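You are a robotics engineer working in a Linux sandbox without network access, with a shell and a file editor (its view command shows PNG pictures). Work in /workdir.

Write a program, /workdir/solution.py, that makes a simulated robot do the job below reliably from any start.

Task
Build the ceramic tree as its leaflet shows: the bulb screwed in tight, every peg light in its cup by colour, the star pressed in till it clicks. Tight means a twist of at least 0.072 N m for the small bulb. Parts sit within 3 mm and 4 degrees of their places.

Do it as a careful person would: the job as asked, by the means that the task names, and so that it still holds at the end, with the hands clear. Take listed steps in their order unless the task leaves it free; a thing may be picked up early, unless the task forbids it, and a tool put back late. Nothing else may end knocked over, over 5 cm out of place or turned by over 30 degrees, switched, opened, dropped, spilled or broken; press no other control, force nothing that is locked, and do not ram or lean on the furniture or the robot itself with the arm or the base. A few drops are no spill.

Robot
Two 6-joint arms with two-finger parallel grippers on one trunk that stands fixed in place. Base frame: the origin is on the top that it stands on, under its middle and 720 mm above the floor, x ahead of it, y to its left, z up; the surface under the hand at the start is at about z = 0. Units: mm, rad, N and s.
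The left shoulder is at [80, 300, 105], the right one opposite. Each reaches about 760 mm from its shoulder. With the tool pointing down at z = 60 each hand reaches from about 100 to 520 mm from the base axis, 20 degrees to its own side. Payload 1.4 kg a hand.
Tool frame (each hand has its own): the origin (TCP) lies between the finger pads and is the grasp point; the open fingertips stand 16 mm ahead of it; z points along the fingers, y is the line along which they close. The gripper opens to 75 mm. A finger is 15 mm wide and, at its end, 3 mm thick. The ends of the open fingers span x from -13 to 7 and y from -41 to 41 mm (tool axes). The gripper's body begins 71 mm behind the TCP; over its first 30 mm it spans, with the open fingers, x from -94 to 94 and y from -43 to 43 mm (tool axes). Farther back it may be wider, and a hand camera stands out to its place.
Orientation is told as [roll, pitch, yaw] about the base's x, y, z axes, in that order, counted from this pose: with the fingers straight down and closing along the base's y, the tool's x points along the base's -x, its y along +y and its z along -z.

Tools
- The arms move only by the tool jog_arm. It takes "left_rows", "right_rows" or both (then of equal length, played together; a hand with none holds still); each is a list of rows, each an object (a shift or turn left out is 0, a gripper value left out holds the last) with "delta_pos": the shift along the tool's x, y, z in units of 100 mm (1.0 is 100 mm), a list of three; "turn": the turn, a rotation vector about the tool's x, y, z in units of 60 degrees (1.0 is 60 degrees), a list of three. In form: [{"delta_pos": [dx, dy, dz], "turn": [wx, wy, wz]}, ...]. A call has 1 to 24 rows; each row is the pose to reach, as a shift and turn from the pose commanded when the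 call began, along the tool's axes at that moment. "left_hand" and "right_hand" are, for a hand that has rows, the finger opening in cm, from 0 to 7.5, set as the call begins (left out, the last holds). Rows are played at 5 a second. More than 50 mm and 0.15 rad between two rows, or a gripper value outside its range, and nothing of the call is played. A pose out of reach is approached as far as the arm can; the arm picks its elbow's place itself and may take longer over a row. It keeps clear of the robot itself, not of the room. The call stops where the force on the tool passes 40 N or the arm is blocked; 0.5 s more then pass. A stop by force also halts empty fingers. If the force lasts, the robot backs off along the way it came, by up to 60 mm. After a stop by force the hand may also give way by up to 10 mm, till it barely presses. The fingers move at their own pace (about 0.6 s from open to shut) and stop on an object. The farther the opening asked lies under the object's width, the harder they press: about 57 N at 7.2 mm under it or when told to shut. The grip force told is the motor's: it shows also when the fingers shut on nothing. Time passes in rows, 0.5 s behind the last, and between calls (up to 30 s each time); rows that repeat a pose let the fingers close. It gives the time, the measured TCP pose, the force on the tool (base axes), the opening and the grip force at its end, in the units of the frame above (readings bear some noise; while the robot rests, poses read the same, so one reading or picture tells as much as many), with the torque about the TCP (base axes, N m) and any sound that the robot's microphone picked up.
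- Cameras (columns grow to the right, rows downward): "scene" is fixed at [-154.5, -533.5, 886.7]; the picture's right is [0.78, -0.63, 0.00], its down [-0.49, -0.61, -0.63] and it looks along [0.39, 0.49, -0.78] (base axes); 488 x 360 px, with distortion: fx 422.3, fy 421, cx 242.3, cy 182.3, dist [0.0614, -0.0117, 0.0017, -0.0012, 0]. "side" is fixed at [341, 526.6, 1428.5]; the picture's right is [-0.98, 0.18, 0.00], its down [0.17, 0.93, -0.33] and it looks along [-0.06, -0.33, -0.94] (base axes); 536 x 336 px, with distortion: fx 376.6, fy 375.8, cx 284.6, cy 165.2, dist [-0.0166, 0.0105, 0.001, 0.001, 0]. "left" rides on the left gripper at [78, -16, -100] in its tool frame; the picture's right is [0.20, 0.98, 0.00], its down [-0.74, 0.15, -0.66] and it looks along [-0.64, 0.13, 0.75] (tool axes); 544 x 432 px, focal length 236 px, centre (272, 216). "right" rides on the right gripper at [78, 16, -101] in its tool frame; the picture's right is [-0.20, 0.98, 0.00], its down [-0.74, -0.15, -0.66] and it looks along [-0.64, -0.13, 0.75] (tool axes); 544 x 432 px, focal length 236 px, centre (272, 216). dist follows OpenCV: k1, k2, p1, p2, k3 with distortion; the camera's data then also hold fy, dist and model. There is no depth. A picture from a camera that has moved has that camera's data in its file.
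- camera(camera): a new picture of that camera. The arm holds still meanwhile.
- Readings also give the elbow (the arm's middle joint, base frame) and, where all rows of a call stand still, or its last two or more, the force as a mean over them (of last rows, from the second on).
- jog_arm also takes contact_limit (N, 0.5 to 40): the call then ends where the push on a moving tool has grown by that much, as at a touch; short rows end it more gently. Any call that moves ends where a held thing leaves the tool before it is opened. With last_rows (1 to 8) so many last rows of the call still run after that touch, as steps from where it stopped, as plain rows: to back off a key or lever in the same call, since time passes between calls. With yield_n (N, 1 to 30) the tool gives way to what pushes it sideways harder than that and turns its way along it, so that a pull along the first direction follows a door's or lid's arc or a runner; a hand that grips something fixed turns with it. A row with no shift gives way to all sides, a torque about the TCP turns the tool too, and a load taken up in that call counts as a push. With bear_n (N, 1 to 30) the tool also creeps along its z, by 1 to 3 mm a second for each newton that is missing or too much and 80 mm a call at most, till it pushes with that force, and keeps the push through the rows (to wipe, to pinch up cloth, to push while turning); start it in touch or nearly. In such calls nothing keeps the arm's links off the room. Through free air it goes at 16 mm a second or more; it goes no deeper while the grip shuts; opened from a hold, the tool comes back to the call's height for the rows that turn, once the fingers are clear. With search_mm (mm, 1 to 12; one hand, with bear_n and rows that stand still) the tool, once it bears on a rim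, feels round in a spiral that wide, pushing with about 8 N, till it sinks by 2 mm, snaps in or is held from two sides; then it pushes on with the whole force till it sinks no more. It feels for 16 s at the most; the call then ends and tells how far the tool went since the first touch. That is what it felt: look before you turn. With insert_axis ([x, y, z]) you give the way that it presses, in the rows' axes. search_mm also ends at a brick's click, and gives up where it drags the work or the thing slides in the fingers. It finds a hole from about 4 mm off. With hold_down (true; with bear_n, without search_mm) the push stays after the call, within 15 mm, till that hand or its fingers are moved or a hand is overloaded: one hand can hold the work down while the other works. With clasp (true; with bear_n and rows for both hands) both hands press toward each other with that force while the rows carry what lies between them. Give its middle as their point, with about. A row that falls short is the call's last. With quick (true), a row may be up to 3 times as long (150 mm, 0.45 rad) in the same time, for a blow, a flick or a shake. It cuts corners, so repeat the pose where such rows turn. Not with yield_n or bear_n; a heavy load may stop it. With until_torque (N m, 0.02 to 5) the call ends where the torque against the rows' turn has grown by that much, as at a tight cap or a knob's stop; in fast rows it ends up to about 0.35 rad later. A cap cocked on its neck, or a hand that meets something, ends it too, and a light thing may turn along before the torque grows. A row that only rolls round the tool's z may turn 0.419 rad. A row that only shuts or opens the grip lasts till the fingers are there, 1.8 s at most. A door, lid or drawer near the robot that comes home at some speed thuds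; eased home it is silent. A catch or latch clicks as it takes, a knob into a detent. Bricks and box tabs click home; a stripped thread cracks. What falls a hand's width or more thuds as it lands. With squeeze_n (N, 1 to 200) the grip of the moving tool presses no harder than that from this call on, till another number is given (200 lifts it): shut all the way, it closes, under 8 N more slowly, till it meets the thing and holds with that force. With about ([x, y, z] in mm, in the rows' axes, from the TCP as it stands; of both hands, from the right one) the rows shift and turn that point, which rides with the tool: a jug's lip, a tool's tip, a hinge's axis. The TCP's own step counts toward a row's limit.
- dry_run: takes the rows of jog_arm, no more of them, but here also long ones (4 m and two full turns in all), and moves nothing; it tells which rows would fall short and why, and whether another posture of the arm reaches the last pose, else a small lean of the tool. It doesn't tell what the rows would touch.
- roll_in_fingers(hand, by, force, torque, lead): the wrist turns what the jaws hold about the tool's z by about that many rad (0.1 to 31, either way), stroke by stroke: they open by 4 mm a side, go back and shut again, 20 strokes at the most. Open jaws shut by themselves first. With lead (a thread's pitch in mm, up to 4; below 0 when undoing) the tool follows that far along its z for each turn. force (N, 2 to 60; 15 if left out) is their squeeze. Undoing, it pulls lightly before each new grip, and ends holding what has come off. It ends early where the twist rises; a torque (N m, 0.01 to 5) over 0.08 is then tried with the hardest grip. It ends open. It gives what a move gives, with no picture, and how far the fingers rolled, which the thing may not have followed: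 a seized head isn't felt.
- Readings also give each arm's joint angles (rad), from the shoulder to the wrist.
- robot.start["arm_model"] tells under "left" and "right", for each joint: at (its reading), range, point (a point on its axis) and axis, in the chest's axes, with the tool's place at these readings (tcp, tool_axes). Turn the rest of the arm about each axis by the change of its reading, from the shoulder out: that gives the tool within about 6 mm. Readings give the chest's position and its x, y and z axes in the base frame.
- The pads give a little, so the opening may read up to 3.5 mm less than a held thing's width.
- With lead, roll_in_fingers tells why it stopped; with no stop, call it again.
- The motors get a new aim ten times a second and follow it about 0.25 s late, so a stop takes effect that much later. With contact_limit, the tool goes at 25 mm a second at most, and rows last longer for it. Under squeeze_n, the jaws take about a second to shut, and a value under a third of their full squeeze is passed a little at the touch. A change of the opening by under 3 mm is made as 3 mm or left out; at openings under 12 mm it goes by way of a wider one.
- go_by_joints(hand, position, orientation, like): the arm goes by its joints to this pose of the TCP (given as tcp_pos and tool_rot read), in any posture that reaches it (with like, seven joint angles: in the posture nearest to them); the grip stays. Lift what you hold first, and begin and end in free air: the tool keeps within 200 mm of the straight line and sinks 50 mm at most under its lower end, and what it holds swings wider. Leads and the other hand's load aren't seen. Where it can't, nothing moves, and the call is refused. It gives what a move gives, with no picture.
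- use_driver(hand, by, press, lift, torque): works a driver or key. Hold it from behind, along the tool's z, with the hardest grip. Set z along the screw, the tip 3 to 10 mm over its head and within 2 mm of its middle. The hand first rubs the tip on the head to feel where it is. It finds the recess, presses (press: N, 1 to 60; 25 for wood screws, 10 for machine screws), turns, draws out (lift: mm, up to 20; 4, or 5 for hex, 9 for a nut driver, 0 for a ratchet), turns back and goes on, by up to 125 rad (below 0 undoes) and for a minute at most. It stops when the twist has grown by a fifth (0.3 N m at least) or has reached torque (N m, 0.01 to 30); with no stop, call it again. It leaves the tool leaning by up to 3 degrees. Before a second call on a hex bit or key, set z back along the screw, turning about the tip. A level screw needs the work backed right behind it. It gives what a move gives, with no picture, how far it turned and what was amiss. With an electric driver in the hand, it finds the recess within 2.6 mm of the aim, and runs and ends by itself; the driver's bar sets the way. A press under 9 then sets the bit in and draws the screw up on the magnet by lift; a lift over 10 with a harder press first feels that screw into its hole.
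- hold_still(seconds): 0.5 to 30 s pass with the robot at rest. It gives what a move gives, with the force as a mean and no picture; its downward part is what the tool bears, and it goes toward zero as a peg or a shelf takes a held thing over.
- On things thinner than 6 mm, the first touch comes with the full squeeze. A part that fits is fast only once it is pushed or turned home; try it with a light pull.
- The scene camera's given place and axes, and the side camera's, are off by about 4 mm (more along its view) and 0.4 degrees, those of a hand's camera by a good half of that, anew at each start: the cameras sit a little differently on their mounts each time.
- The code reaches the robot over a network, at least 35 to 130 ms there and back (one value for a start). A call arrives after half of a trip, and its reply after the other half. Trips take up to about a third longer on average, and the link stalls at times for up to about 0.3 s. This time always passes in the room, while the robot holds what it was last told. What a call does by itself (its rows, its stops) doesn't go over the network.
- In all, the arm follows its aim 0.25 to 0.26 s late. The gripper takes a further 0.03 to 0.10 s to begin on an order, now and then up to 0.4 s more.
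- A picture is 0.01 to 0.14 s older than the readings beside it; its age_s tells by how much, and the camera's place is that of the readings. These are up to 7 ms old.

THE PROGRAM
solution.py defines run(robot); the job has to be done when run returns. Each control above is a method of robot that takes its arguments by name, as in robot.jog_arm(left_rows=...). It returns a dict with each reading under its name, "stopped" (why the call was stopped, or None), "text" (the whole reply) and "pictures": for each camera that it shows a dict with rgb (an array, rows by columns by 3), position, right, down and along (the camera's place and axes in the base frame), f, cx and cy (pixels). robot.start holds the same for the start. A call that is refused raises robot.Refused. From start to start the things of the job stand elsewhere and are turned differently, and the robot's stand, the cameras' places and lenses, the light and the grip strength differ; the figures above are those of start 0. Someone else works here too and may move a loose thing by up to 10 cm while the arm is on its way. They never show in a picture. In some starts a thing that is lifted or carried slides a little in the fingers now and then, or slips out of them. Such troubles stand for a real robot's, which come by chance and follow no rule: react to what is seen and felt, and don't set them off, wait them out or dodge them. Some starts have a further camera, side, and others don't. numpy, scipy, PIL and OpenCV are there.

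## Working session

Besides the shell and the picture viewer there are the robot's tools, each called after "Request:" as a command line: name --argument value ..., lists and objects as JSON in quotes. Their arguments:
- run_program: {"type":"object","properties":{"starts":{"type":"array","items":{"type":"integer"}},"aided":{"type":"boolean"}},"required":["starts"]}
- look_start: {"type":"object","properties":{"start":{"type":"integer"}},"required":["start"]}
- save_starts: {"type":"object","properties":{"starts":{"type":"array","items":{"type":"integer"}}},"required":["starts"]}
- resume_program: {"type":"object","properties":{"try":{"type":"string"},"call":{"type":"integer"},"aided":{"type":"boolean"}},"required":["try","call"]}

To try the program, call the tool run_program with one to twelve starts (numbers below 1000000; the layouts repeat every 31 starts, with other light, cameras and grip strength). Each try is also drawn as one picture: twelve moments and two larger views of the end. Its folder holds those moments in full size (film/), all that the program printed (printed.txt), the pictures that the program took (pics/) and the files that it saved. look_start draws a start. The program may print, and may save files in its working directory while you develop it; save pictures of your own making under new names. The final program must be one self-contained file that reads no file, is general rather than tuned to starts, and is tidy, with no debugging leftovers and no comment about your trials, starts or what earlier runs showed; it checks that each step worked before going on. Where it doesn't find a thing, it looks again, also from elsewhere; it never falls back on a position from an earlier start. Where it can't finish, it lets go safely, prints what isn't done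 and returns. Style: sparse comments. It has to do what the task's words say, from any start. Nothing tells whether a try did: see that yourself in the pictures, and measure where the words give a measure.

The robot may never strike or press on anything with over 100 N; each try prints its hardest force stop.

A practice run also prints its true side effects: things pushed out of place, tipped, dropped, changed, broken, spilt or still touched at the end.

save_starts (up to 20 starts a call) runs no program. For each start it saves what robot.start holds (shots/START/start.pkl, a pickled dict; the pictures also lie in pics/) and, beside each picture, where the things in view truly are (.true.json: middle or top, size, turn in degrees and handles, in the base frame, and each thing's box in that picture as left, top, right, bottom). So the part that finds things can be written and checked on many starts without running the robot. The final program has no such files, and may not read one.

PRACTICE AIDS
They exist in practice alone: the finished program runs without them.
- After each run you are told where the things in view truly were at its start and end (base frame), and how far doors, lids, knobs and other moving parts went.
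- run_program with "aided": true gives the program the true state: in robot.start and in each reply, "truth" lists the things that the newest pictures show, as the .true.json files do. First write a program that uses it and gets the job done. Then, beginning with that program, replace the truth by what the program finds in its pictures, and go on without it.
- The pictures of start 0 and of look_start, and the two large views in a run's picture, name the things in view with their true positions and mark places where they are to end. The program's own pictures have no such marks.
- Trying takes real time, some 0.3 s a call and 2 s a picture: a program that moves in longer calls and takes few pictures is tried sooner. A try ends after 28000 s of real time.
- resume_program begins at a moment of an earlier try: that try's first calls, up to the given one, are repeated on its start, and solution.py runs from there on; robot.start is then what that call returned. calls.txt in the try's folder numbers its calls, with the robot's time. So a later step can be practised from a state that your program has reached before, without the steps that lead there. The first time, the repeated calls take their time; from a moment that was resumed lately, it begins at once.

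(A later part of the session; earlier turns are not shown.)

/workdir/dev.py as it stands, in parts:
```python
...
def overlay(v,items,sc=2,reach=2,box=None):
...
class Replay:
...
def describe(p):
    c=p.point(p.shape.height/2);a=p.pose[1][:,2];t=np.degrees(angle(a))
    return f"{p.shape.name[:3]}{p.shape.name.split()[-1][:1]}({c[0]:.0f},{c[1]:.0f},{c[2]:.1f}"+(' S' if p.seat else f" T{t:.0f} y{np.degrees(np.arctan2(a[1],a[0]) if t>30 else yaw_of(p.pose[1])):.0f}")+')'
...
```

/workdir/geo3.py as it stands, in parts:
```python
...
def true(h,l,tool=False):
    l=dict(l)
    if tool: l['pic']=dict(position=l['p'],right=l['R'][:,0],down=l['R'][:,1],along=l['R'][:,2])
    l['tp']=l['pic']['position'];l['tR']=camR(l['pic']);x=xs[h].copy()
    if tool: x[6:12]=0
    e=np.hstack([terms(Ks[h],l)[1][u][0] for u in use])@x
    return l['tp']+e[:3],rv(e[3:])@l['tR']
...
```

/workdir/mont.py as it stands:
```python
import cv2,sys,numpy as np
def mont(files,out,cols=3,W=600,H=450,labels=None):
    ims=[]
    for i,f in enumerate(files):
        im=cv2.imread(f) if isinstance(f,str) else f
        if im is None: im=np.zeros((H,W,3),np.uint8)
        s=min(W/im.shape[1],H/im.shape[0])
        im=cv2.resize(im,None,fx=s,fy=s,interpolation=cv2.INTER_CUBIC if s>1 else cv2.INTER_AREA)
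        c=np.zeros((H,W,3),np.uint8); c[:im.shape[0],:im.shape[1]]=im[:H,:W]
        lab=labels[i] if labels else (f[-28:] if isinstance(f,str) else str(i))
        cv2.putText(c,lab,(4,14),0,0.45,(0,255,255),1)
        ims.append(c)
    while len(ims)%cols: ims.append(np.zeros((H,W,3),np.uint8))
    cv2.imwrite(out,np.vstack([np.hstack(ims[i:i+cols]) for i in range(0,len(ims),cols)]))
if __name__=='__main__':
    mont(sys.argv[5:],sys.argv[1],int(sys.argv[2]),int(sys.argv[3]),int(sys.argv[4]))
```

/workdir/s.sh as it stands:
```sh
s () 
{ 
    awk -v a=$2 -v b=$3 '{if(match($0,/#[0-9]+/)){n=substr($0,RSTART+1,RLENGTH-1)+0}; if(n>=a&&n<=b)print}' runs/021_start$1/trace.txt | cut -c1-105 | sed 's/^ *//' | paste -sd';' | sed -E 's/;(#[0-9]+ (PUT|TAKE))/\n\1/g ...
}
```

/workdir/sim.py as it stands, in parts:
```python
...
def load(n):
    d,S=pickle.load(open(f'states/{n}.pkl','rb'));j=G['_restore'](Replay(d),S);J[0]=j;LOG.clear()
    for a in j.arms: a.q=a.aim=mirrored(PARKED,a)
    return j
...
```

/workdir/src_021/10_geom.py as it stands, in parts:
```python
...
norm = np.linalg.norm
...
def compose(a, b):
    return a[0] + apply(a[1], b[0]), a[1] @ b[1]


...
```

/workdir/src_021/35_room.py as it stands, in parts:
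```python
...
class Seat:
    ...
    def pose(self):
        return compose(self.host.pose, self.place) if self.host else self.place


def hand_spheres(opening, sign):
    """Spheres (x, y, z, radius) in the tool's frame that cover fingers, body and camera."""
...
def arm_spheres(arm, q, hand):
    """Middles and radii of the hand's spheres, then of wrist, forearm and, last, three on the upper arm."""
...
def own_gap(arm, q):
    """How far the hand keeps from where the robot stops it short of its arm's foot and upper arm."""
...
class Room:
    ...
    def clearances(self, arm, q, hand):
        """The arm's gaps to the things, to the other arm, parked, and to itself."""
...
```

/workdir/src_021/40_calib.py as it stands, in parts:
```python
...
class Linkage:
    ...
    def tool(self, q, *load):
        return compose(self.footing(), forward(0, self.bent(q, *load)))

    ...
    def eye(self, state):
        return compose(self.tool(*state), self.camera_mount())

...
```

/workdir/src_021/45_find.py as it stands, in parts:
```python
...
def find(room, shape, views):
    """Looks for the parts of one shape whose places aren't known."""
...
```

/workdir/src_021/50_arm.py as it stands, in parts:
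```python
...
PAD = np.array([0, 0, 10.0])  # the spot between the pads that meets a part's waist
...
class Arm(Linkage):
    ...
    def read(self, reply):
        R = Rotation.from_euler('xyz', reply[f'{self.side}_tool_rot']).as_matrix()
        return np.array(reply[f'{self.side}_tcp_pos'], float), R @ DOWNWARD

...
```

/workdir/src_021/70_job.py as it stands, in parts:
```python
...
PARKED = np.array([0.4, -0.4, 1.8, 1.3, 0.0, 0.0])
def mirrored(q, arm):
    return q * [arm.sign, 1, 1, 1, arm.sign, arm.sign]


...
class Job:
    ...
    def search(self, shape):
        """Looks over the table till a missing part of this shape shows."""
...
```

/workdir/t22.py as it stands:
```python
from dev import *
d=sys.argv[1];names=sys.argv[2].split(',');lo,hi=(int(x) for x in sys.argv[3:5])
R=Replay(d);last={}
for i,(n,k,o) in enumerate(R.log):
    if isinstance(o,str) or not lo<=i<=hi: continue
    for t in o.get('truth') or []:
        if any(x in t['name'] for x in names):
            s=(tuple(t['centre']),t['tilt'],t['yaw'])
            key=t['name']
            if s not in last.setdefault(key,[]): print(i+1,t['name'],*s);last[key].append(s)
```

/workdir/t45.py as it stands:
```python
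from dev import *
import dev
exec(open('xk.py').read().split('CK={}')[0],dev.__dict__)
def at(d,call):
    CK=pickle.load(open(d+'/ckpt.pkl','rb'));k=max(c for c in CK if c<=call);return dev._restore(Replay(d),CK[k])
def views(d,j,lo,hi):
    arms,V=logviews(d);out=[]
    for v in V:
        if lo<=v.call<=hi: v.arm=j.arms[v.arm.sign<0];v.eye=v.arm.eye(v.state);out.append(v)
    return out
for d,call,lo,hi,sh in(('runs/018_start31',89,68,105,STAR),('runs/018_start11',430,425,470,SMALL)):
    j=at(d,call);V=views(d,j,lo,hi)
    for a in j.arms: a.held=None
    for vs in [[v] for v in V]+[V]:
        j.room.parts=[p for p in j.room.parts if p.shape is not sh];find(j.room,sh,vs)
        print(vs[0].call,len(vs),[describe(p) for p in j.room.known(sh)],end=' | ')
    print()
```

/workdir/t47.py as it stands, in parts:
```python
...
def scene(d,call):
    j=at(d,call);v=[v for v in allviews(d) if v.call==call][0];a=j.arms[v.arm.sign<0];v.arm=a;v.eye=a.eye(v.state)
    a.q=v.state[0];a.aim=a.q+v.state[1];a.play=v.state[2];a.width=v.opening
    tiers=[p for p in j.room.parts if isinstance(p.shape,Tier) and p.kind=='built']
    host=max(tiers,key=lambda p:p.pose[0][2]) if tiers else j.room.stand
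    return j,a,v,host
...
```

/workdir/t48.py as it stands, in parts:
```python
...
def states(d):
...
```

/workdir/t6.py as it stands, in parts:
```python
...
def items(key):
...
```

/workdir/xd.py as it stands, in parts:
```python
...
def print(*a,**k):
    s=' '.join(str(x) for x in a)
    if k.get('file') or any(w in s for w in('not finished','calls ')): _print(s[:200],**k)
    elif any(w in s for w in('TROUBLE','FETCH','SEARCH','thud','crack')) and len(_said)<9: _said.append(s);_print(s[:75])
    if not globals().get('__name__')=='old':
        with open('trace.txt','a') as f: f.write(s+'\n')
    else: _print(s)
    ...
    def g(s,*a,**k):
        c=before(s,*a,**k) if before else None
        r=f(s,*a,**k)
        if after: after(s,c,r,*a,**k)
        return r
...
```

View /workdir/v/a.png

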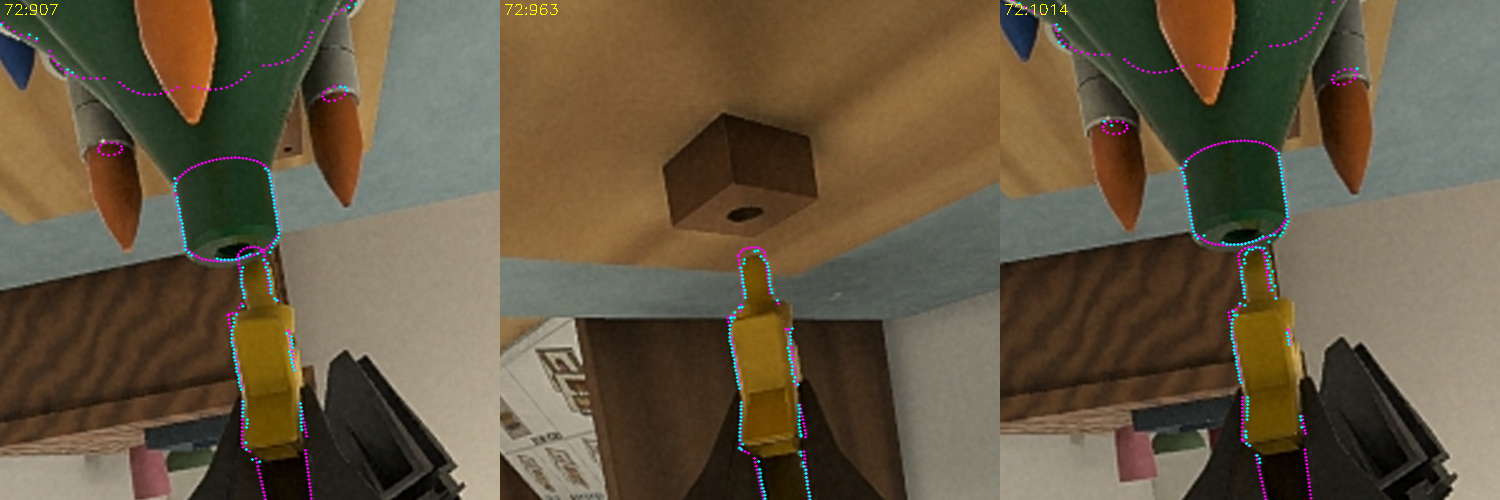

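```bash
cd /workdir && python3 - <<'E'
import re,glob,collections,numpy as np
D=collections.defaultdict(list);A=collections.defaultdict(list)
for f in glob.glob('runs/021_start*/trace.txt'):
    name=None
    for l in open(f):
        m=re.search(r'TAKE \w+ (\w+)',l)
        if m: name=m.group(1);name='peg' if name[:3] in('red','yel','blu','ora') else name
        if 'PUT' in l: kind=l.split()[-1]
        m=re.search(r' down \[(\S+) (\S+) (\S+)\|',l)
        if m: D[name,kind].append([float(x) for x in m.groups()])
        m=re.search(r' above \[(\S+) (\S+) (\S+)\|',l)
        if m: A[name,kind].append([float(x) for x in m.groups()])
for k,v in sorted(D.items()):
    v=np.array(v);a=np.array(A[k]);print(k,len(v),'z',np.percentile(v[:,2],[0,5,25,50,95]).round(1),'xy',np.percentile(np.hypot(v[:,0],v[:,1]),[50,90,100]).round(1),'above xy',np.percentile(np.hypot(a[:,0],a[:,1]),[50,90,100]).round(1))
E
. ./s.sh; s 73 290 345 | cut -c1-600; s 67 630 660 | cut -c1-500;  s 71 700 790 | cut -c1-700
```

```text
('bulb', 'built') 11 z [-3.  -2.9 -1.9 -1.5 -0.6] xy [0.3 1.7 3.6] above xy [0.2 0.3 0.4]
('bulb', 'relay') 1 z [-0.6 -0.6 -0.6 -0.6 -0.6] xy [0.3 0.3 0.3] above xy [0.2 0.2 0.2]
('lart', 'built') 8 z [-1.4 -1.3 -1.1 -0.9 -0.1] xy [0.8 1.4 2. ] above xy [0.7 1.6 1.6]
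('medt', 'built') 9 z [-1.8 -1.4 -0.6 -0.5 -0.1] xy [0.8 1.3 1.6] above xy [1.1 1.9 2.2]
('peg', 'built') 104 z [-7.8 -2.4 -0.6 -0.2  1. ] xy [0.4 0.9 3.8] above xy [0.2 0.5 2.3]
('peg', 'relay') 16 z [-1.5 -1.3 -1.1 -0.8  0.2] xy [0.4 0.8 1.4] above xy [0.3 0.3 0.4]
('smat', 'built') 8 z [-1.7 -1.6 -1.  -0.6 -0.1] xy [0.7 0.9 1.1] above xy [0.8 1.3 1.3]
('stas', 'built') 8 z [-0.3 -0.2 -0.   0.4  1.2] xy [1.8 3.2 4.5] above xy [0.4 1.3 1.5]
('stas', 'relay') 1 z [-10.5 -10.5 -10.5 -10.5 -10.5] xy [9.6 9.6 9.6] above xy [0.3 0.3 0.4]
#292 check [0.3 0.1 -1.4|0.6 0.2 -0.1] 0.8407494145199064;#292 FETCH redl(164,321,6 T90)
#307 TAKE left redl(452,279,15 T89) az 90 tilt 82.5;#314 TROUBLE the fingers missed the red peg light;#316 SEARCH red peg light
#317 TAKE left redl(451,279,15 T89) az 100 tilt 90.0;#324 TROUBLE the left arm stopped: stopped in row 4 (left hand): the held thing left the tool; the comman
#326 TAKE left redl(451,279,15 T89) az 90 tilt 82.5;#334 held [1.0 0.7 -0.2|-0.3 -1.2 -0.5] [39 54];width 11.5
#334 PUT left [309. -56.   6.] relay;#337 held [-0.0 -0.1 -0.2|0.0 -0.2 0.0] [46 52];#339 held [-0.0 -0.1 -0.1|-0.0 -0.1 -0.3] [34 38];#340 above [0.1 0.3 -1.5|0.3 0.3 0.1];#343 down [0.1 0.5 -1.2|-0.5 0.4 0.1] [-0.3, 2.1, -0.2]
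#634 TAKE right blul(197,-78,8 T89) az 90 tilt 90.0;#641 TROUBLE the fingers missed the blue peg light;#643 SEARCH blue peg light;#644 EXAMINE blul(201,-93,6 T88);found ['blul(202,-93,5 T92)']
#648 TAKE right blul(202,-93,5 T92) az 90 tilt 82.5;#657 held [-0.5 -0.2 -0.5|0.0 0.6 -0.0] [44 51];width 11.6
#657 PUT right [ 409. -256.   16.] relay;#660 held [0.0 0.0 -0.1|-0.0 0.3 -0.0] [48 49]
#715 TAKE right blul(202,-80,7 T90) az 90 tilt 90.0;#732 held [11.8 0.9 5.7|-0.0 -79.4 -0.6] [26 49];width 11.5
#732 PUT right [ 409. -256.   16.] relay;#732 TROUBLE the blue peg light cannot be set down as it is held
#732 PUT right [ 409. -256.   16.] relay;#732 TROUBLE the blue peg light cannot be set down as it is held
#732 PUT right [ 409. -256.   16.] relay;#732 TROUBLE the blue peg light cannot be set down as it is held
#732 PUT right [ 409. -256.   16.] relay;#732 TROUBLE the blue peg light cannot be set down as it is held
#732 PUT right [332. -80.   6.] relay;#732 TROUBLE the blue peg light cannot be set down as it is held
#732 PUT right [ 409. -256.   16.] relay;#732 TROUBLE the blue peg light cannot be set down as it is held
#732 PUT right [ 409. -256.   16.] relay;#732 TROUBLE the blue peg light cannot be set down as it is held
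#732 PUT right [ 409. -256.   16.] relay;#732 TROUBLE the blue peg light cannot be set down as it is held
#732 PUT right [ 409. -256.   16.] relay;#732 TROUBLE the blue peg light cannot be set down as it is held
#732 PUT right [332. -80.   6.] relay;#732 TROUBLE the blue peg light cannot be set down as it is held
#732 PUT right [332. -80.   6.] relay;#732 TROUBLE the blue peg light cannot be set down as it is held
#732 PUT right [332. -80.   6.] relay;#732 TROUBLE the blue peg light cannot be set down as it is held
#732 PUT right [332. -80.   6.] relay;#732 TROUBLE the blue peg light cannot be set down as it is held;#734 STRAIGHT [0.9 -0.3 0.1|0.0 -0.1 -1.1]
#734 TAKE left smat(434,108,43 T0) az 200 tilt -30.0;#747 held [-0.2 -0.0 -0.2|-0.0 -0.1 -0.1] [101 249];width 21.1
#747 PUT left [291.  90. 136.] built;#750 held [0.1 0.0 -0.1|-1.1 -1.8 -0.6] [135 245];#753 held [0.0 -0.0 -0.0|-0.1 -0.0 -0.1] [132 245];#754 above [-0.2 -0.2 0.6|0.2 -0.3 -0.1];#768 down [0.5 0.6 -1.5|0.2 -1.1 0.4] [-0.8, -1.0, 0.3];#771 check [-0.5 -1.3 0.3|-0.1 0.0 -0.5] 0.5861374561517474;#771 STRAIGHT [0.5 1.3 -0.3|0.1 -0.0 0.5]
#771 TAKE right oral(302,-293,27 T1) az 30 tilt -30.0;#786 held [0.1 -0.0 -0.4|-0.3 0.5 0.2] [52 72];width 11.5
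#786 PUT right [290.  55. 158.] built;#789 held [0.5 0.0 -0.4|0.1 0.5 -0.1] [50 71];host [-0.9 0.0 -0.1|0.0 -0.0 0.2] [117 204] -90.0
```

```bash
cd /workdir && export OMP_NUM_THREADS=1 OPENBLAS_NUM_THREADS=1; cat > t51.py <<'E'
"""t51.py run n:lo:hi:name  pad position (my belief) through a pick, with truth"""
exec(open('t48.py').read().split("if __name__=='__main__':\n  for arg in sys.argv[2:]:\n    n,lo")[0])
for arg in sys.argv[2:]:
    n,lo,hi,name=arg.split(':');d=glob.glob(f'runs/{sys.argv[1]}_start{n}')[0];lo,hi=int(lo),int(hi);S=states(d);j=at(d,lo);R=Replay(d);print(arg)
    for c in range(lo+1,hi+1):
        if c not in S:
            m=P if c>lo+1 else None
            print(c,'cam',[(t['centre'],t['tilt'],t['yaw']) for t in R.log[c-1][2].get('truth') or [] if name in t['name'] and m is not None and norm((t['centre']-m)[:2])<45]);continue
        h,q,st,pl,rows,o=S[c];a=j.arms[h=='right'];T=a.tool(q,st,pl);P=T[0]+T[1]@PAD
        print(c,rows,P.round(1),'z',T[1][:,2].round(2),'y',T[1][:,1].round(2),o[h+'_width'],o[h+'_finger_force'],o[h+'_wrist_force'])
    print([describe(p) for p in j.room.parts if name[:3] in p.shape.name and norm((p.pose[0]-P)[:2])<45])
E
python3 t51.py 021 73:307:333:red 67:634:647:blue 71:715:732:blue | cut -c1-150 | grep -v "^[0-9]* 2 "
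```

```text
73:307:333:red
308 4 [449.5 281.2  46. ] z [-0.05 -0.13 -0.99] y [-0.94  0.34  0.01] 24.9 0.1 [2.7, -0.2, 0.3]
309 13 [448.7 278.4  47.3] z [ 0.09  0.1  -0.99] y [-0.33  0.94  0.07] 24.9 0.0 [-0.1, 0.3, -1.7]
310 cam [([450.0, 288.0, 16.0], 90, -18.0)]
311 8 [448.2 278.8  33.5] z [ 0.09  0.1  -0.99] y [-0.32  0.94  0.06] 24.9 0.0 [0.0, -0.8, 0.7]
312 9 [447.2 278.9  20.3] z [ 0.1   0.1  -0.99] y [-0.33  0.94  0.06] 24.9 0.0 [0.4, 0.3, 0.9]
314 8 [447.9 278.2  20.3] z [ 0.1   0.1  -0.99] y [-0.32  0.94  0.06] 22.1 6.4 [0.5, 0.0, -0.4]
315 4 [447.8 277.8  20.6] z [ 0.1   0.1  -0.99] y [-0.32  0.94  0.06] 34.2 0.1 [0.9, 0.7, 0.8]
316 8 [448.3 278.5  43.5] z [ 0.1   0.1  -0.99] y [-0.32  0.94  0.06] 34.2 0.1 [0.6, 0.5, 0.3]
317 cam [([450.0, 287.0, 16.0], 90, -18.0)]
318 4 [448.4 278.   43.7] z [ 0.1   0.1  -0.99] y [-0.32  0.95  0.06] 24.1 0.1 [-0.5, -0.4, -0.4]
319 6 [448.7 279.5  49.7] z [ 0.03 -0.11 -0.99] y [-0.32  0.94 -0.11] 24.1 0.2 [-0.2, -0.3, 0.7]
320 cam [([450.0, 287.0, 16.0], 90, -18.0)]
321 8 [448.5 278.7  32.4] z [ 0.03 -0.11 -0.99] y [-0.33  0.94 -0.11] 24.1 0.1 [-0.6, 0.1, -0.4]
322 9 [447.7 277.9  19.2] z [ 0.04 -0.11 -0.99] y [-0.34  0.93 -0.12] 24.1 0.1 [-3.8, -0.4, -2.4]
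323 8 [447.8 278.1  19.3] z [ 0.04 -0.11 -0.99] y [-0.34  0.93 -0.12] 11.5 9.0 [-0.1, 0.6, 0.4]
324 0 [447.8 278.   19.3] z [ 0.04 -0.11 -0.99] y [-0.34  0.93 -0.12] 11.5 8.7 [-3.8, -0.3, 0.8]
325 4 [447.9 278.   19.3] z [ 0.04 -0.11 -0.99] y [-0.34  0.93 -0.12] 23.5 0.1 [-3.3, -0.5, -0.3]
326 8 [448.6 278.2  42.7] z [ 0.04 -0.11 -0.99] y [-0.34  0.93 -0.11] 23.5 0.1 [1.8, -0.2, -0.7]
327 4 [448.3 277.7  42.8] z [ 0.04 -0.11 -0.99] y [-0.33  0.94 -0.11] 23.5 0.0 [0.2, 0.5, -0.4]
328 6 [448.6 276.3  48.4] z [ 0.09  0.1  -0.99] y [-0.34  0.94  0.06] 23.5 0.1 [2.3, -0.2, 0.2]
329 cam [([447.0, 283.0, 16.0], 90, -69.0)]
330 8 [445.7 277.9  32. ] z [ 0.08  0.1  -0.99] y [-0.35  0.93  0.06] 23.5 0.0 [2.1, -0.1, 0.7]
331 9 [445.2 278.5  20.9] z [ 0.09  0.1  -0.99] y [-0.36  0.93  0.07] 23.5 0.1 [2.3, -0.7, 0.9]
332 8 [445.2 278.2  20.9] z [ 0.09  0.1  -0.99] y [-0.36  0.93  0.07] 11.5 18.1 [-4.1, 0.4, -0.5]
333 10 [446.4 278.7  48.6] z [ 0.08  0.11 -0.99] y [-0.36  0.93  0.07] 11.5 18.0 [5.3, 0.1, 0.8]
['redl(452,279,14.8 T89 y-161)']
67:634:647:blue
635 4 [199.3 -79.4  39.1] z [ 0.13  0.2  -0.97] y [-0.87  0.5  -0.01] 25.0 0.0 [1.3, 1.8, 0.9]
636 14 [197.4 -81.1  38.8] z [ 0.02 -0.   -1.  ] y [-0.87 -0.5  -0.01] 25.0 0.2 [-0.5, -1.9, -1.5]
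637 cam [([191.0, -87.0, 6.0], 90, -39.0)]
638 8 [196.3 -78.3  22.1] z [ 0.02 -0.02 -1.  ] y [-0.91 -0.41 -0.01] 25.0 0.1 [-1.0, -0.8, -0.2]
639 9 [195.3 -77.9   8.2] z [ 0.02 -0.02 -1.  ] y [-0.91 -0.41 -0.01] 25.0 0.0 [0.0, -1.4, -1.3]
641 8 [195.6 -77.7   8.7] z [ 0.02 -0.02 -1.  ] y [-0.91 -0.41 -0.01] 4.4 13.0 [0.6, 1.2, 0.2]
642 4 [195.6 -77.8   8.6] z [ 0.02 -0.02 -1.  ] y [-0.91 -0.41 -0.01] 24.4 0.0 [0.9, -1.2, -0.1]
643 8 [196.3 -77.   32.6] z [ 0.02 -0.02 -1.  ] y [-0.91 -0.41 -0.01] 24.4 0.1 [1.0, 0.0, -0.3]
644 cam [([199.0, -92.0, 6.0], 90, -156.0)]
645 7 [180.  -56.   92.5] z [ 0.13 -0.22 -0.97] y [-0.86 -0.5  -0.  ] 24.4 0.1 [-0.2, -0.4, 0.0]
646 cam [([199.0, -92.0, 6.0], 90, -156.0)]
647 14 [182.8 -95.2  98.7] z [-0.01 -0.   -1.  ] y [-0. -1.  0.] 24.4 0.0 [0.5, 1.4, 0.6]
['blul(197,-78,8.0 T89 y-60)']
71:715:732:blue
716 4 [ 256.  -381.6  201.4] z [ 0.39 -0.17 -0.9 ] y [0.44 0.9  0.02] 24.1 0.0 [0.8, 0.3, 1.9]
717 7 [201.4 -84.2 122.9] z [ 0.05 -0.15 -0.99] y [0.94 0.33 0.  ] 24.8 0.0 [1.0, -3.4, 2.0]
718 13 [345.7 233.2 199.3] z [ 0.3  -0.08 -0.95] y [0.29 0.96 0.02] 24.8 0.1 [4.9, -0.5, 4.5]
719 12 [251.  386.6 199.7] z [ 0.37  0.15 -0.92] y [-0.32  0.95  0.02] 24.8 0.1 [0.9, 0.2, 0.7]
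720 15 [197.7 -77.2  39. ] z [-0.02 -0.01 -1.  ] y [ 0.58  0.81 -0.02] 24.1 0.0 [0.6, -1.1, 0.1]
721 cam [([206.0, -88.0, 6.0], 90, 18.0)]
722 10 [199.2 -77.3  18.9] z [-0.01 -0.02 -1.  ] y [ 0.68  0.73 -0.03] 24.1 0.0 [-1.4, -1.8, -0.6]
723 8 [200.5 -77.1   7.3] z [-0.03 -0.05 -1.  ] y [ 0.68  0.73 -0.05] 24.1 0.1 [-0.2, -0.5, 1.2]
730 8 [200.2 -76.8   7.6] z [-0.03 -0.04 -1.  ] y [ 0.68  0.73 -0.05] 11.5 12.0 [-0.2, -1.2, 0.3]
731 10 [200.2 -77.2  33.2] z [-0.03 -0.05 -1.  ] y [ 0.68  0.73 -0.06] 11.5 11.5 [-0.7, 0.1, -1.5]
732 cam [([211.0, -88.0, 32.0], 90, 33.0)]
['blul(202,-80,7.0 T90 y144)']
```

```bash
cd /workdir && export OMP_NUM_THREADS=1 OPENBLAS_NUM_THREADS=1; cat > t52.py <<'E'
"""t52.py run n:call ... crops round the fingers with the known parts overlaid"""
exec(open('t47.py').read().split("if __name__")[0])
ims=[]
for arg in sys.argv[2:]:
    n,call=arg.split(':');d=glob.glob(f'runs/{sys.argv[1]}_start{n}')[0];call=int(call);j,a,v,host=scene(d,call)
    P=compose(a.pose(),(PAD+[0,0,12],np.eye(3)))[0];items=[(p.shape,p.pose) for p in j.room.parts if norm(p.pose[0]-P)<70 and isinstance(p.shape,Lamp)]
    if a.held: items.append((a.held.shape,compose(a.pose(),a.held.pose)))
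    im=overlay(v,items,2,2,(P,85));cv2.putText(im,arg,(3,14),0,.5,(0,255,255));ims.append(im)
ims+=[ims[0]*0]*(-len(ims)%4);cv2.imwrite('v/a.png',np.vstack([np.hstack(ims[i:i+4]) for i in range(0,len(ims),4)]))
E
python3 t52.py 021 73:310 67:637 71:721 71:732
```

```text
(no output)
```

View /workdir/v/a.png

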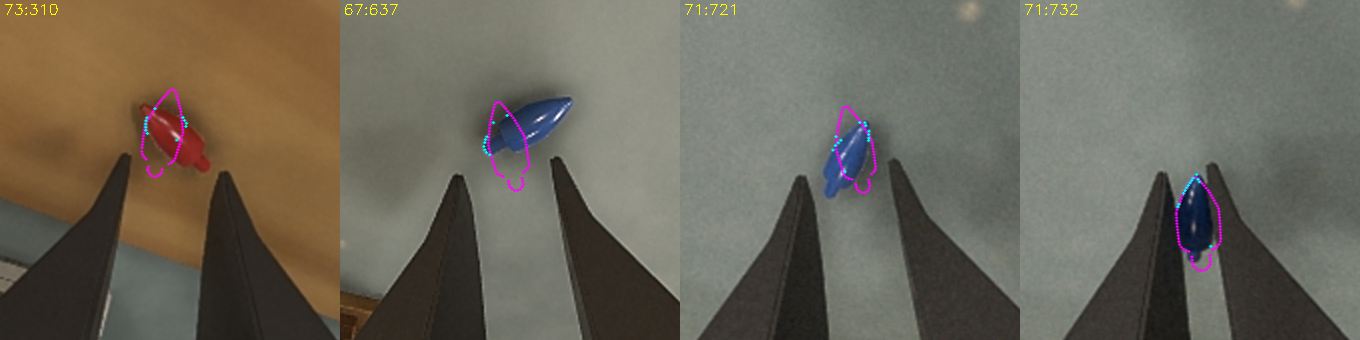

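```bash
cd /workdir && export OMP_NUM_THREADS=1 OPENBLAS_NUM_THREADS=1; . ./s.sh; head -1 runs/021_start79/trace.txt | cut -c1-520; grep -E "FETCH|TROUBLE|SEARCH|EXAM|found|TAKE" runs/021_start79/trace.txt | cut -c1-70 | awk 'NR>1 && NR<24' | paste -sd';'; python3 t22.py runs/021_start79 red 0 430 | paste -sd';' | cut -c1-900; echo; grep -E "FETCH|TROUBLE|SEARCH|EXAM|found" runs/021_start71/trace.txt | cut -c1-80 | uniq | paste -sd';' | cut -c1-2300
```

```text
survey 52 18 lart(449,430,44 T0) medt(336,-263,41 T0) smat(389,34,40 T8) stas(362,-386,42 S) bulb(283,-380,37 S) redl(214,531,16 T1) redl(128,259,6 T90) redl(303,346,26 T1) yell(224,-355,27 T3) yell(173,-460,16 T4) yell(141,-197,6 T86) blul(227,301,29 S) blul(189,-162,26 T1) blul(208,-299,28 S) blul(247,405,26 T1) oral(301,387,27 T1) oral(246,-425,26 T2) oral(247,-263,17 T91)
#190 TROUBLE the left arm stopped: stopped in row 10 (left hand): the ;#237 TROUBLE the left arm stopped: stopped in row 8 (left hand): the h;#283 FETCH redl(128,259,6 T90);#290 TROUBLE the fingers missed the red peg light;#291 TAKE left lart(449,430,44 T0) az 350 tilt -15.0;#339 TAKE left redl(303,346,26 T1) az 30 tilt -7.5;#377 TAKE left redl(214,531,16 T1) az 100 tilt -7.5;#410 EXAMINE redl(128,240,6 T88);   found ['redl(128,241,5 T90)'];#418 FETCH redl(128,241,5 T90);#422 TROUBLE the right arm stopped: out of reach;#422 FETCH redl(128,241,5 T90);#425 TROUBLE the right arm stopped: out of reach;#425 FETCH redl(128,241,5 T90);#428 TROUBLE the right arm stopped: out of reach;#428 FETCH redl(128,241,5 T90);#431 TROUBLE the right arm stopped: out of reach;#431 FETCH redl(128,241,5 T90);#434 TROUBLE the right arm stopped: out of reach;#434 FETCH redl(128,241,5 T90);#437 TROUBLE the right arm stopped: out of reach;#437 FETCH redl(128,241,5 T90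)
1 red peg light (295.0, 352.0, 27.0) 0 0.0;1 red peg light (122.0, 261.0, 6.0) 90 90.0;8 red peg light (202.0, 535.0, 17.0) 0 -69.0;290 red peg light (122.0, 252.0, 6.0) 90 -89.0;291 red peg light (122.0, 244.0, 6.0) 90 -89.0;349 red peg light (295.0, 351.0, 27.0) 2 1.0;350 red peg light (295.0, 351.0, 56.0) 2 1.0;352 red peg light (310.0, 177.0, 106.0) 4 -59.0;353 red peg light (246.0, 55.0, 144.0) 8 -102.0;354 red peg light (246.0, 55.0, 97.0) 1 -102.0;356 red peg light (248.0, 55.0, 83.0) 1 -101.0;357 red peg light (248.0, 55.0, 81.0) 1 -101.0;359 red peg light (247.0, 54.0, 81.0) 1 -101.0;360 red peg light (247.0, 54.0, 81.0) 0 -101.0;361 red peg light (248.0, 54.0, 81.0) 0 -101.0;362 red peg light (247.0, 54.0, 75.0) 2 -101.0;363 red peg light (248.0, 54.0, 75.0) 2 -101.0;364 red peg light (248.0, 54.0, 76.0) 2 -101.0;365 red peg light (248.0, 54.0, 76.0) 1 -101.0;369 red peg light 

#73 EXAMINE bulb(196,-80,12 T90);   found ['bulb(197,-80,12 T95)'];#107 TROUBLE the bulb did not go in;#131 TROUBLE the bulb did not go in;#154 TROUBLE the bulb did not go in;#465 TROUBLE the left arm stopped: out of reach;#471 TROUBLE a move of the left arm was refused: it found no way there; nothing ;#492 EXAMINE yell(202,-81,7 T90);   found ['yell(202,-81,7 T88)'];#698 FETCH blul(154,196,6 T90);#732 TROUBLE the blue peg light cannot be set down as it is held;#974 FETCH blul(205,-80,38 T169);#995 SEARCH blue peg light;#1001 EXAMINE blul(202,-104,6 T90);   found ['blul(203,-98,6 T90)']
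```

```bash
cd /workdir && export OMP_NUM_THREADS=1 OPENBLAS_NUM_THREADS=1; . ./s.sh; s 71 455 492 | cut -c1-420; s 74 345 360 | cut -c1-500; cat > t53.py <<'E'
exec(open('t48.py').read().split("if __name__=='__main__':\n  for arg in sys.argv[2:]:\n    n,lo")[0])
for arg in sys.argv[2:]:
    n,lo,hi=arg.split(':');d=glob.glob(f'runs/{sys.argv[1]}_start{n}')[0];lo,hi=int(lo),int(hi);S=states(d);j=at(d,lo);R=Replay(d);print(arg)
    for c in range(lo+1,hi+1):
        nm,k,o=R.log[c-1]
        if c not in S: print(c,nm,o[:200] if isinstance(o,str) else '');continue
        h,q,st,pl,rows,o=S[c];a=j.arms[h=='right'];t=o['text']
        print(c,nm[:3],rows,q.round(2),(1e3*st).round().astype(int),'own',round(own_gap(a,q)),t[t.find('out of reach')-60:][:200].replace('\n',' ') if 'out of reach' in t else '')
E
python3 t53.py 021 71:460:480 74:350:357 79:418:423
```

```text
#456 down [-0.0 0.4 -0.6|-0.1 -0.1 -0.2] [0.9, 0.2, -0.1];host [0.9 -0.5 -0.2|-0.0 0.0 -0.2] [128 332] -89.9;#459 check [0.2 -0.3 2.7|1.2 1.0 -0.0] 0.841688654353562
#459 TAKE left yell(202,-237,7 T89) az 100 tilt 60.0;#465 TROUBLE the left arm stopped: out of reach
#465 TAKE left yell(202,-237,7 T89) az 100 tilt 60.0;#471 TROUBLE a move of the left arm was refused: it found no way there; nothing moved
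#472 TAKE right yell(201,-237,7 T90) az 90 tilt 75.0;#482 held [0.4 -0.0 0.4|0.1 0.8 0.1] [33 44];width 11.5
#482 PUT right [218. -80.   6.] relay;#484 held [-0.1 0.1 -0.0|0.0 0.7 0.2] [35 43];#487 held [0.2 0.0 0.0|-0.1 -0.8 -0.2] [27 36];#487 above [-0.2 0.2 0.5|0.3 0.4 -0.7];#489 down [-0.3 0.2 -0.6|0.7 0.0 0.1] [0.8, 1.6, 0.6];#492 EXAMINE yell(202,-81,7 T90);found ['yell(202,-81,7 T88)']
#354 TROUBLE the left arm stopped: out of reach
#355 PUT left [222. 125.  53.] built;#357 held [0.1 0.0 -0.1|-0.2 0.9 -0.5] [30 35];host [-0.8 0.7 -0.3|-0.2 0.1 1.4] [147 324] -88.7;#359 held [0.0 -0.1 -0.1|-0.0 0.5 -0.1] [28 35];host [0.4 0.9 0.4|0.1 -0.1 0.1] [144 341] -88.6
71:460:480
461 jog 11 [-0.08  0.1   1.58  1.29 -0.48  0.5 ] [ -6 -20  16  12  31 -28] own 150 
462 jog 11 [-0.4 -0.4  1.8  1.3 -0.   0. ] [ 3 -3 -2 -2  3 -1] own 71 
463 jog 17 [-0.65  0.38  1.2   1.15 -0.23 -0.74] [ -3  16 -23 -14 -18 -22] own 236 
464 jog 16 [-1.36  0.91  0.77  1.06 -0.38 -1.25] [-24  11  -4 -12 -16 -24] own 324 1, 1.955, 1.251] left_elbow: [108.0, 77.0, 267.0] left hand out of reach, approached as far as the arm can: row 12 (row 12: the arm would meet the other arm; short by 16.0 mm and 0.017 rad) right_tcp_
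465 go_ 0 [-1.36  0.91  0.77  1.06 -0.39 -1.26] [1 0 0 6 4 3] own 324 
466 jog 4 [-1.36  0.91  0.77  1.06 -0.39 -1.26] [-1 -4  5 -4 -1 -1] own 324 
467 jog 5 [-1.38  0.91  0.78  1.04 -0.4  -1.28] [ 0 15 -8 14 -3  0] own 325 
468 camera 
469 jog 8 [-1.39  0.89  0.92  0.93 -0.42 -1.26] [-1 -3 -8  3  1  0] own 324 
470 jog 7 [-1.39  0.89  0.92  0.92 -0.42 -1.26] [ -1  -2  35 -42   0  -1] own 324 23, 1.99, 1.257] left_elbow: [101.0, 78.0, 271.1] left hand out of reach, approached as far as the arm can: row 1 (row 1: the arm would meet the other arm; short by 8.0 mm and 0.017 rad) right_tcp_pos
471 go_by_joints it found no way there; nothing moved
472 jog 8 [-1.39  0.89  0.81  1.03 -0.42 -1.26] [  0  -2  49 -45   1   0] own 324 
473 jog 4 [-0.4 -0.4  1.8  1.3 -0.   0. ] [ 4  2 -4  1  2  1] own 70 
474 jog 17 [-0.34  0.14  1.4   1.17 -0.17 -0.53] [  5 -31  61 -21  14  18] own 182 
475 jog 16 [ 0.4  -0.39  1.8   1.3   0.    0.  ] [  3 -23  58 -47   2  -3] own 70 
476 jog 11 [ 0.42 -0.53  2.5   0.96  0.12  0.54] [ 6  0 -1 -5  0  4] own 17 
477 camera 
478 jog 8 [ 0.41 -0.52  2.56  0.87  0.12  0.54] [ 7  2 -2  2  1  4] own 13 
479 jog 9 [ 0.42 -0.5   2.61  0.82  0.12  0.54] [ 4  3 -3  1  1  2] own 11 
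480 jog 8 [ 0.41 -0.5   2.6   0.82  0.12  0.54] [ 5  1 -2 -1  1  2] own 11 
74:350:357
351 jog 2 [-1.65  0.04  2.63  0.73 -1.15  1.32] [ 1  3 -5  7  3 -2] own 20 
352 jog 2 [-1.66  0.05  2.63  0.73 -1.16  1.31] [  3 -10  -4   2   4   8] own 19 
353 jog 2 [-1.65  0.06  2.63  0.74 -1.16  1.3 ] [  0   7   0 -20   8   9] own 20 , 2.733, -1.302] left_elbow: [57.1, 265.1, 369.0] left hand out of reach, approached as far as the arm can: row 1 (row 1: the arm would meet the robot's body; short by 10.0 mm and 0.035 rad) right_tcp
354 go_ 0 [-1.66  0.06  2.63  0.73 -1.16  1.3 ] [ 3  4 -8  7  2 -5] own 19 
355 jog 8 [-1.65 -0.04  2.59  0.88 -1.16  1.3 ] [ -2  -9   2 -11  -2   5] own 25 
356 jog 7 [-1.65 -0.36  2.8   0.55 -1.14  1.76] [ -2  -6  -1  -1 -17   8] own 11 
357 camera 
79:418:423
419 jog 4 [ 1.38  0.8   0.81  1.08 -0.37 -0.65] [-1  3  4  1  1 -2] own 257 
420 jog 12 [ 1.34  0.36  1.41  0.45  0.04 -0.03] [ -5 -13   9  -3   1  -2] own 272 
421 jog 10 [ 1.41  0.48  1.47  0.32 -0.05 -0.06] [  40   66   92 -146  -73  -24] own 275 .527, -0.061] right_elbow: [82.0, -160.0, 338.8] right hand out of reach, approached as far as the arm can: row 4 (row 4: the arm would meet the other arm; short by 4.0 mm and 0.0 rad) right joints al
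422 go_ 0 [ 1.41  0.48  1.47  0.31 -0.05 -0.06] [-1 -1  4 12  2  1] own 278 
423 jog 4 [ 1.41  0.48  1.47  0.31 -0.05 -0.06] [ 0 -2  3 -5  2  0] own 278 
```

```bash
cd /workdir && export OMP_NUM_THREADS=1 OPENBLAS_NUM_THREADS=1; cat > t54.py <<'E'
exec(open('t48.py').read().split("if __name__=='__main__':\n  for arg in sys.argv[2:]:\n    n,lo")[0])
import re
for d in sorted(glob.glob('runs/02[1-9]_start*'))+sorted(glob.glob('runs/018_start*')):
    R=Replay(d);hits=[i+1 for i,l in enumerate(R.log) if not isinstance(l[2],str) and 'out of reach' in l[2].get('text','')]
    if not hits: continue
    S=states(d);seen=set()
    for c in hits:
        if c not in S: continue
        try: j=at(d,c)
        except Exception as e: continue
        h,q,st,pl,rows,o=S[c];a=j.arms[h=='right'];t=o['text'];why=re.search(r'row \d+: ([^;]*)',t).group(1)[-22:]
        if (why,tuple(q.round(1))) in seen: continue
        seen.add((why,tuple(q.round(1))))
        hand=hand_spheres(o[h+'_width'],a.sign);g=j.room.clearances(a,q,hand);m,r=arm_spheres(a,q,hand);other=j.arms[h=='left'];m2,r2=arm_spheres(other,mirrored(PARKED,other),hand_spheres(40,other.sign));D=norm(m[:,None]-m2,axis=2)-r[:,None]-r2;k=np.unravel_index(D.argmin(),D.shape)
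        print(d[5:],c,why,'across',g[-2].round(),'own',g[-1].round(),'trunk',g[5].round(),'feet',g[13:17].round(),'pair',k[0]-len(r),k[1]-len(r2),D.min().round(),m[k[0]].round(),m2[k[1]].round())
E
python3 t54.py 2>&1 | cut -c1-200
```

```text
021_start71 464 uld meet the other arm across 20.0 own 40.0 trunk 27.0 feet [40. 40. 40. 20.] pair -12 -3 40.0 [  72. -212.  116.] [  54. -297.  164.]
021_start71 470 uld meet the other arm across 35.0 own 40.0 trunk 22.0 feet [40. 40. 40. 17.] pair -9 -3 55.0 [ 154. -197.  194.] [  54. -297.  164.]
021_start74 353  meet the robot's body across 40.0 own 20.0 trunk 15.0 feet [34. 40. 40. 40.] pair -8 -7 313.0 [ 35. 104. 173.] [ -13. -268.  346.]
021_start79 421 uld meet the other arm across 26.0 own 40.0 trunk 30.0 feet [40. 40. 40. 40.] pair -46 -3 46.0 [122. 248. 191.] [ 47. 301. 166.]
021_start79 427 uld meet the other arm across 24.0 own 40.0 trunk 29.0 feet [40. 40. 40. 40.] pair -46 -3 44.0 [120. 249. 190.] [ 47. 301. 166.]
018_start11 897  meet the robot's body across 40.0 own -18.0 trunk 40.0 feet [40. 36. 40. 40.] pair -8 -7 341.0 [ 64. 161. 266.] [ -14. -267.  344.]
018_start11 906  meet the robot's body across 40.0 own -10.0 trunk 40.0 feet [40. 23. 40. 40.] pair -33 -3 408.0 [101. 161. 107.] [  58. -297.  162.]
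018_start11 912  meet the robot's body across 40.0 own -8.0 trunk 40.0 feet [40. 22. 40. 40.] pair -33 -3 409.0 [101. 162. 113.] [  58. -297.  162.]
018_start11 924  meet the robot's body across 40.0 own -3.0 trunk 40.0 feet [37. 40. 40. 40.] pair -8 -7 337.0 [ 91. 151. 267.] [ -14. -267.  344.]
018_start11 989  meet the robot's body across 40.0 own -9.0 trunk 40.0 feet [40. 21. 40. 40.] pair -33 -3 410.0 [101. 163. 113.] [  58. -297.  162.]
018_start11 995  meet the robot's body across 40.0 own -2.0 trunk 40.0 feet [36. 40. 40. 40.] pair -8 -7 354.0 [109. 164. 269.] [ -14. -267.  344.]
018_start11 1000  meet the robot's body across 40.0 own -9.0 trunk 40.0 feet [40. 21. 40. 40.] pair -9 -7 408.0 [119. 214. 203.] [ -14. -267.  344.]
018_start11 1007  meet the robot's body across 40.0 own -1.0 trunk 40.0 feet [34. 40. 40. 40.] pair -8 -7 371.0 [130. 175. 264.] [ -14. -267.  344.]
018_start47 667  meet the robot's body across 40.0 own -5.0 trunk 40.0 feet [22. 17. 40. 40.] pair -12 -7 451.0 [ 74. 219. 182.] [ -24. -274.  350.]
018_start47 671  meet the robot's body across 40.0 own -3.0 trunk 40.0 feet [40. 18. 40. 40.] pair -12 -7 443.0 [ 74. 217. 206.] [ -24. -274.  350.]
018_start48 281  meet the robot's body across 40.0 own -15.0 trunk 40.0 feet [40. 23. 40. 40.] pair -8 -7 415.0 [173. 212. 300.] [ -10. -267.  345.]
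018_start48 323  meet the robot's body across 40.0 own -15.0 trunk 40.0 feet [40. 24. 40. 40.] pair -8 -7 415.0 [174. 212. 299.] [ -10. -267.  345.]
018_start9 461  meet the robot's body across 40.0 own -15.0 trunk 40.0 feet [40. 40. 35. 27.] pair -9 -7 434.0 [ 149. -226.  191.] [-16. 269. 347.]
```

```bash
cd /workdir && export OMP_NUM_THREADS=1 OPENBLAS_NUM_THREADS=1; cat > t55.py <<'E'
"""t55.py run: tiers' true offsets from the stand, at their first seating and at the end"""
from dev import *
for d in sorted(glob.glob(f'runs/{sys.argv[1]}_start*')):
    R=Replay(d);H={}
    for i,(n,k,o) in enumerate(R.log):
        if isinstance(o,str): continue
        for t in o.get('truth') or []:
            if any(w in t['name'] for w in('tier','star','bulb','base','stand')): H.setdefault(t['name'],[]).append((i+1,np.array(t['centre']),t['tilt'],t['yaw']))
    st=[k for k in H if 'tier' not in k and 'star' not in k and 'bulb' not in k]
    s0=H[st[0]][0][1];s1=H[st[0]][-1][1];out=[]
    for nm,z in(('small bulb',68),('large tree tier',73),('medium tree tier',121),('small tree tier',169),('yellow star',221)):
        c,p,t,y=H[nm][-1];out.append(f"{nm[:3]}({p[0]-s1[0]:.0f},{p[1]-s1[1]:.0f},{p[2]-z:.0f}) t{t} y{y:.0f}")
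    print(d[-2:],st,s1-s0,H[st[0]][-1][3],' '.join(out))
E
python3 t55.py 021
```

```text
Traceback (most recent call last):
  File "/workdir/t55.py", line 10, in <module>
    s0=H[st[0]][0][1];s1=H[st[0]][-1][1];out=[]
         ~~^^^
IndexError: list index out of range
```

```bash
cd /workdir && export OMP_NUM_THREADS=1 OPENBLAS_NUM_THREADS=1; python3 - <<'E'
from dev import *
R=Replay('runs/021_start71');N={}
for n,k,o in R.log:
    if not isinstance(o,str):
        for t in o.get('truth') or []: N[t['name']]=t
for k,t in N.items(): print(k,t['centre'],t.get('size'),t['yaw'],[x for x in t if x not in('name','centre','size','yaw','tilt','box')])
E
```

```text
large tree tier [294.0, 85.0, 73.0] [194.0, 194.0, 66.0] 29.0 ['foot_top_z']
red peg light [223.0, 128.0, 69.0] [13.0, 12.0, 33.0] -168.0 ['foot_top_z']
yellow peg light [366.0, 42.0, 69.0] [13.0, 12.0, 33.0] -44.0 ['foot_top_z']
medium tree tier [294.0, 86.0, 121.0] [144.0, 144.0, 62.0] -61.0 ['foot_top_z']
blue peg light [243.0, 57.0, 122.0] [13.0, 12.0, 33.0] -43.0 ['foot_top_z']
small tree tier [292.0, 86.0, 169.0] [94.0, 94.0, 66.0] -91.0 ['foot_top_z']
orange peg light [321.0, 101.0, 174.0] [13.0, 12.0, 33.0] -104.0 ['foot_top_z']
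```

```bash
cd /workdir && export OMP_NUM_THREADS=1 OPENBLAS_NUM_THREADS=1; cat > t55.py <<'E'
"""t55.py run: tiers' true places over time"""
from dev import *
for d in sorted(glob.glob(f'runs/{sys.argv[1]}_start*')):
    R=Replay(d);H={};names=set()
    for i,(n,k,o) in enumerate(R.log):
        if isinstance(o,str): continue
        for t in o.get('truth') or []:
            names.add(t['name'])
            if 'tier' in t['name'] and t['centre'][2]=={'l':73,'m':121,'s':169}[t['name'][0]]:
                h=H.setdefault(t['name'][0],[]);s=(int(t['centre'][0]),int(t['centre'][1]),int(t['yaw']))
                if not h or h[-1][1]!=s: h.append((i+1,s))
    print(d[-2:],len(names),' | '.join(f"{k} "+' '.join(f"{c}:{x},{y},{w}" for c,(x,y,w) in (h[len(h)//2:][:1]+h[-2:])) for k,h in H.items()))
E
python3 t55.py 021; python3 - <<'E'
import json,glob
for n in (9,62,72,73,74,88,67,79,71):
    for f in glob.glob(f'/workdir/shots/*/pics/000_side.true.json')+glob.glob(f'/workdir/shots/*/pics/000_scene.true.json'):
        if int(f.split('/')[3])%31==n%31:
            print(n,f.split('/')[3],[(o['name'],o['centre']) for o in json.load(open(f))['things'] if not any(w in o['name'] for w in('peg','tier'))][:5]);break
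E
```

```text
62 8 l 478:294,86,-150 535:294,86,-149 589:294,85,-149 | m 597:295,86,-150 597:295,86,-150 | s 813:295,86,151 875:294,86,151 878:294,85,151
67 13 l 518:295,85,-90 613:295,86,-90 712:295,86,-89 | m 707:294,87,-59 768:293,85,-60 773:294,85,-60 | s 832:294,87,149 900:294,85,150 906:293,84,150
71 7 l 303:295,87,30 336:295,86,30 748:294,85,29 | m 580:294,87,-60 617:294,87,-59 748:294,86,-61 | s 910:294,87,-91 1074:293,87,-91 1081:292,86,-91
72 8 l 263:296,186,30 263:296,186,30 996:296,187,30 | m 595:297,187,-60 668:296,186,-61 934:296,187,-61 | s 895:295,187,-90 1004:296,188,-90 1070:296,187,-90
73 13 l 485:294,187,32 848:294,188,30 1080:294,188,31 | m 913:295,186,-61 1291:295,187,-61 1395:295,188,-61 | s 1210:294,188,-90 1394:295,189,-90 1397:295,189,-91
74 12 l 365:293,88,33 586:293,87,30 782:294,87,31 | m 766:293,88,-149 808:294,86,-149 809:294,86,-150 | s 961:294,85,29 1011:294,85,29 1012:293,85,29
79 12 l 564:244,138,30 1050:244,139,30 1052:245,139,30 | m 676:245,138,30 708:245,138,30 1045:245,139,30 | s 1002:245,139,30 1038:244,138,30 1045:244,140,31
88 9 l 387:244,87,91 419:245,86,91 421:244,86,91 | m 544:244,86,-150 544:244,86,-150 613:244,87,-150 | s 805:243,86,30 860:243,87,30 861:243,86,30
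9 9 []
62 0 [('small bulb', [393.0, -416.0, 21.0])]
72 10 [('small bulb', [319.0, -335.0, 21.0]), ('yellow star', [432.0, -329.0, 43.0]), ('tree parts board', [372.0, -259.0, 13.0])]
73 11 [('small bulb', [345.0, -341.0, 37.0])]
74 12 []
88 26 [('small bulb', [352.0, -392.0, 21.0]), ('yellow star', [385.0, -410.0, 43.0])]
67 5 [('small bulb', [351.0, -408.0, 37.0])]
79 17 [('small bulb', [288.0, -373.0, 37.0])]
71 9 []
```

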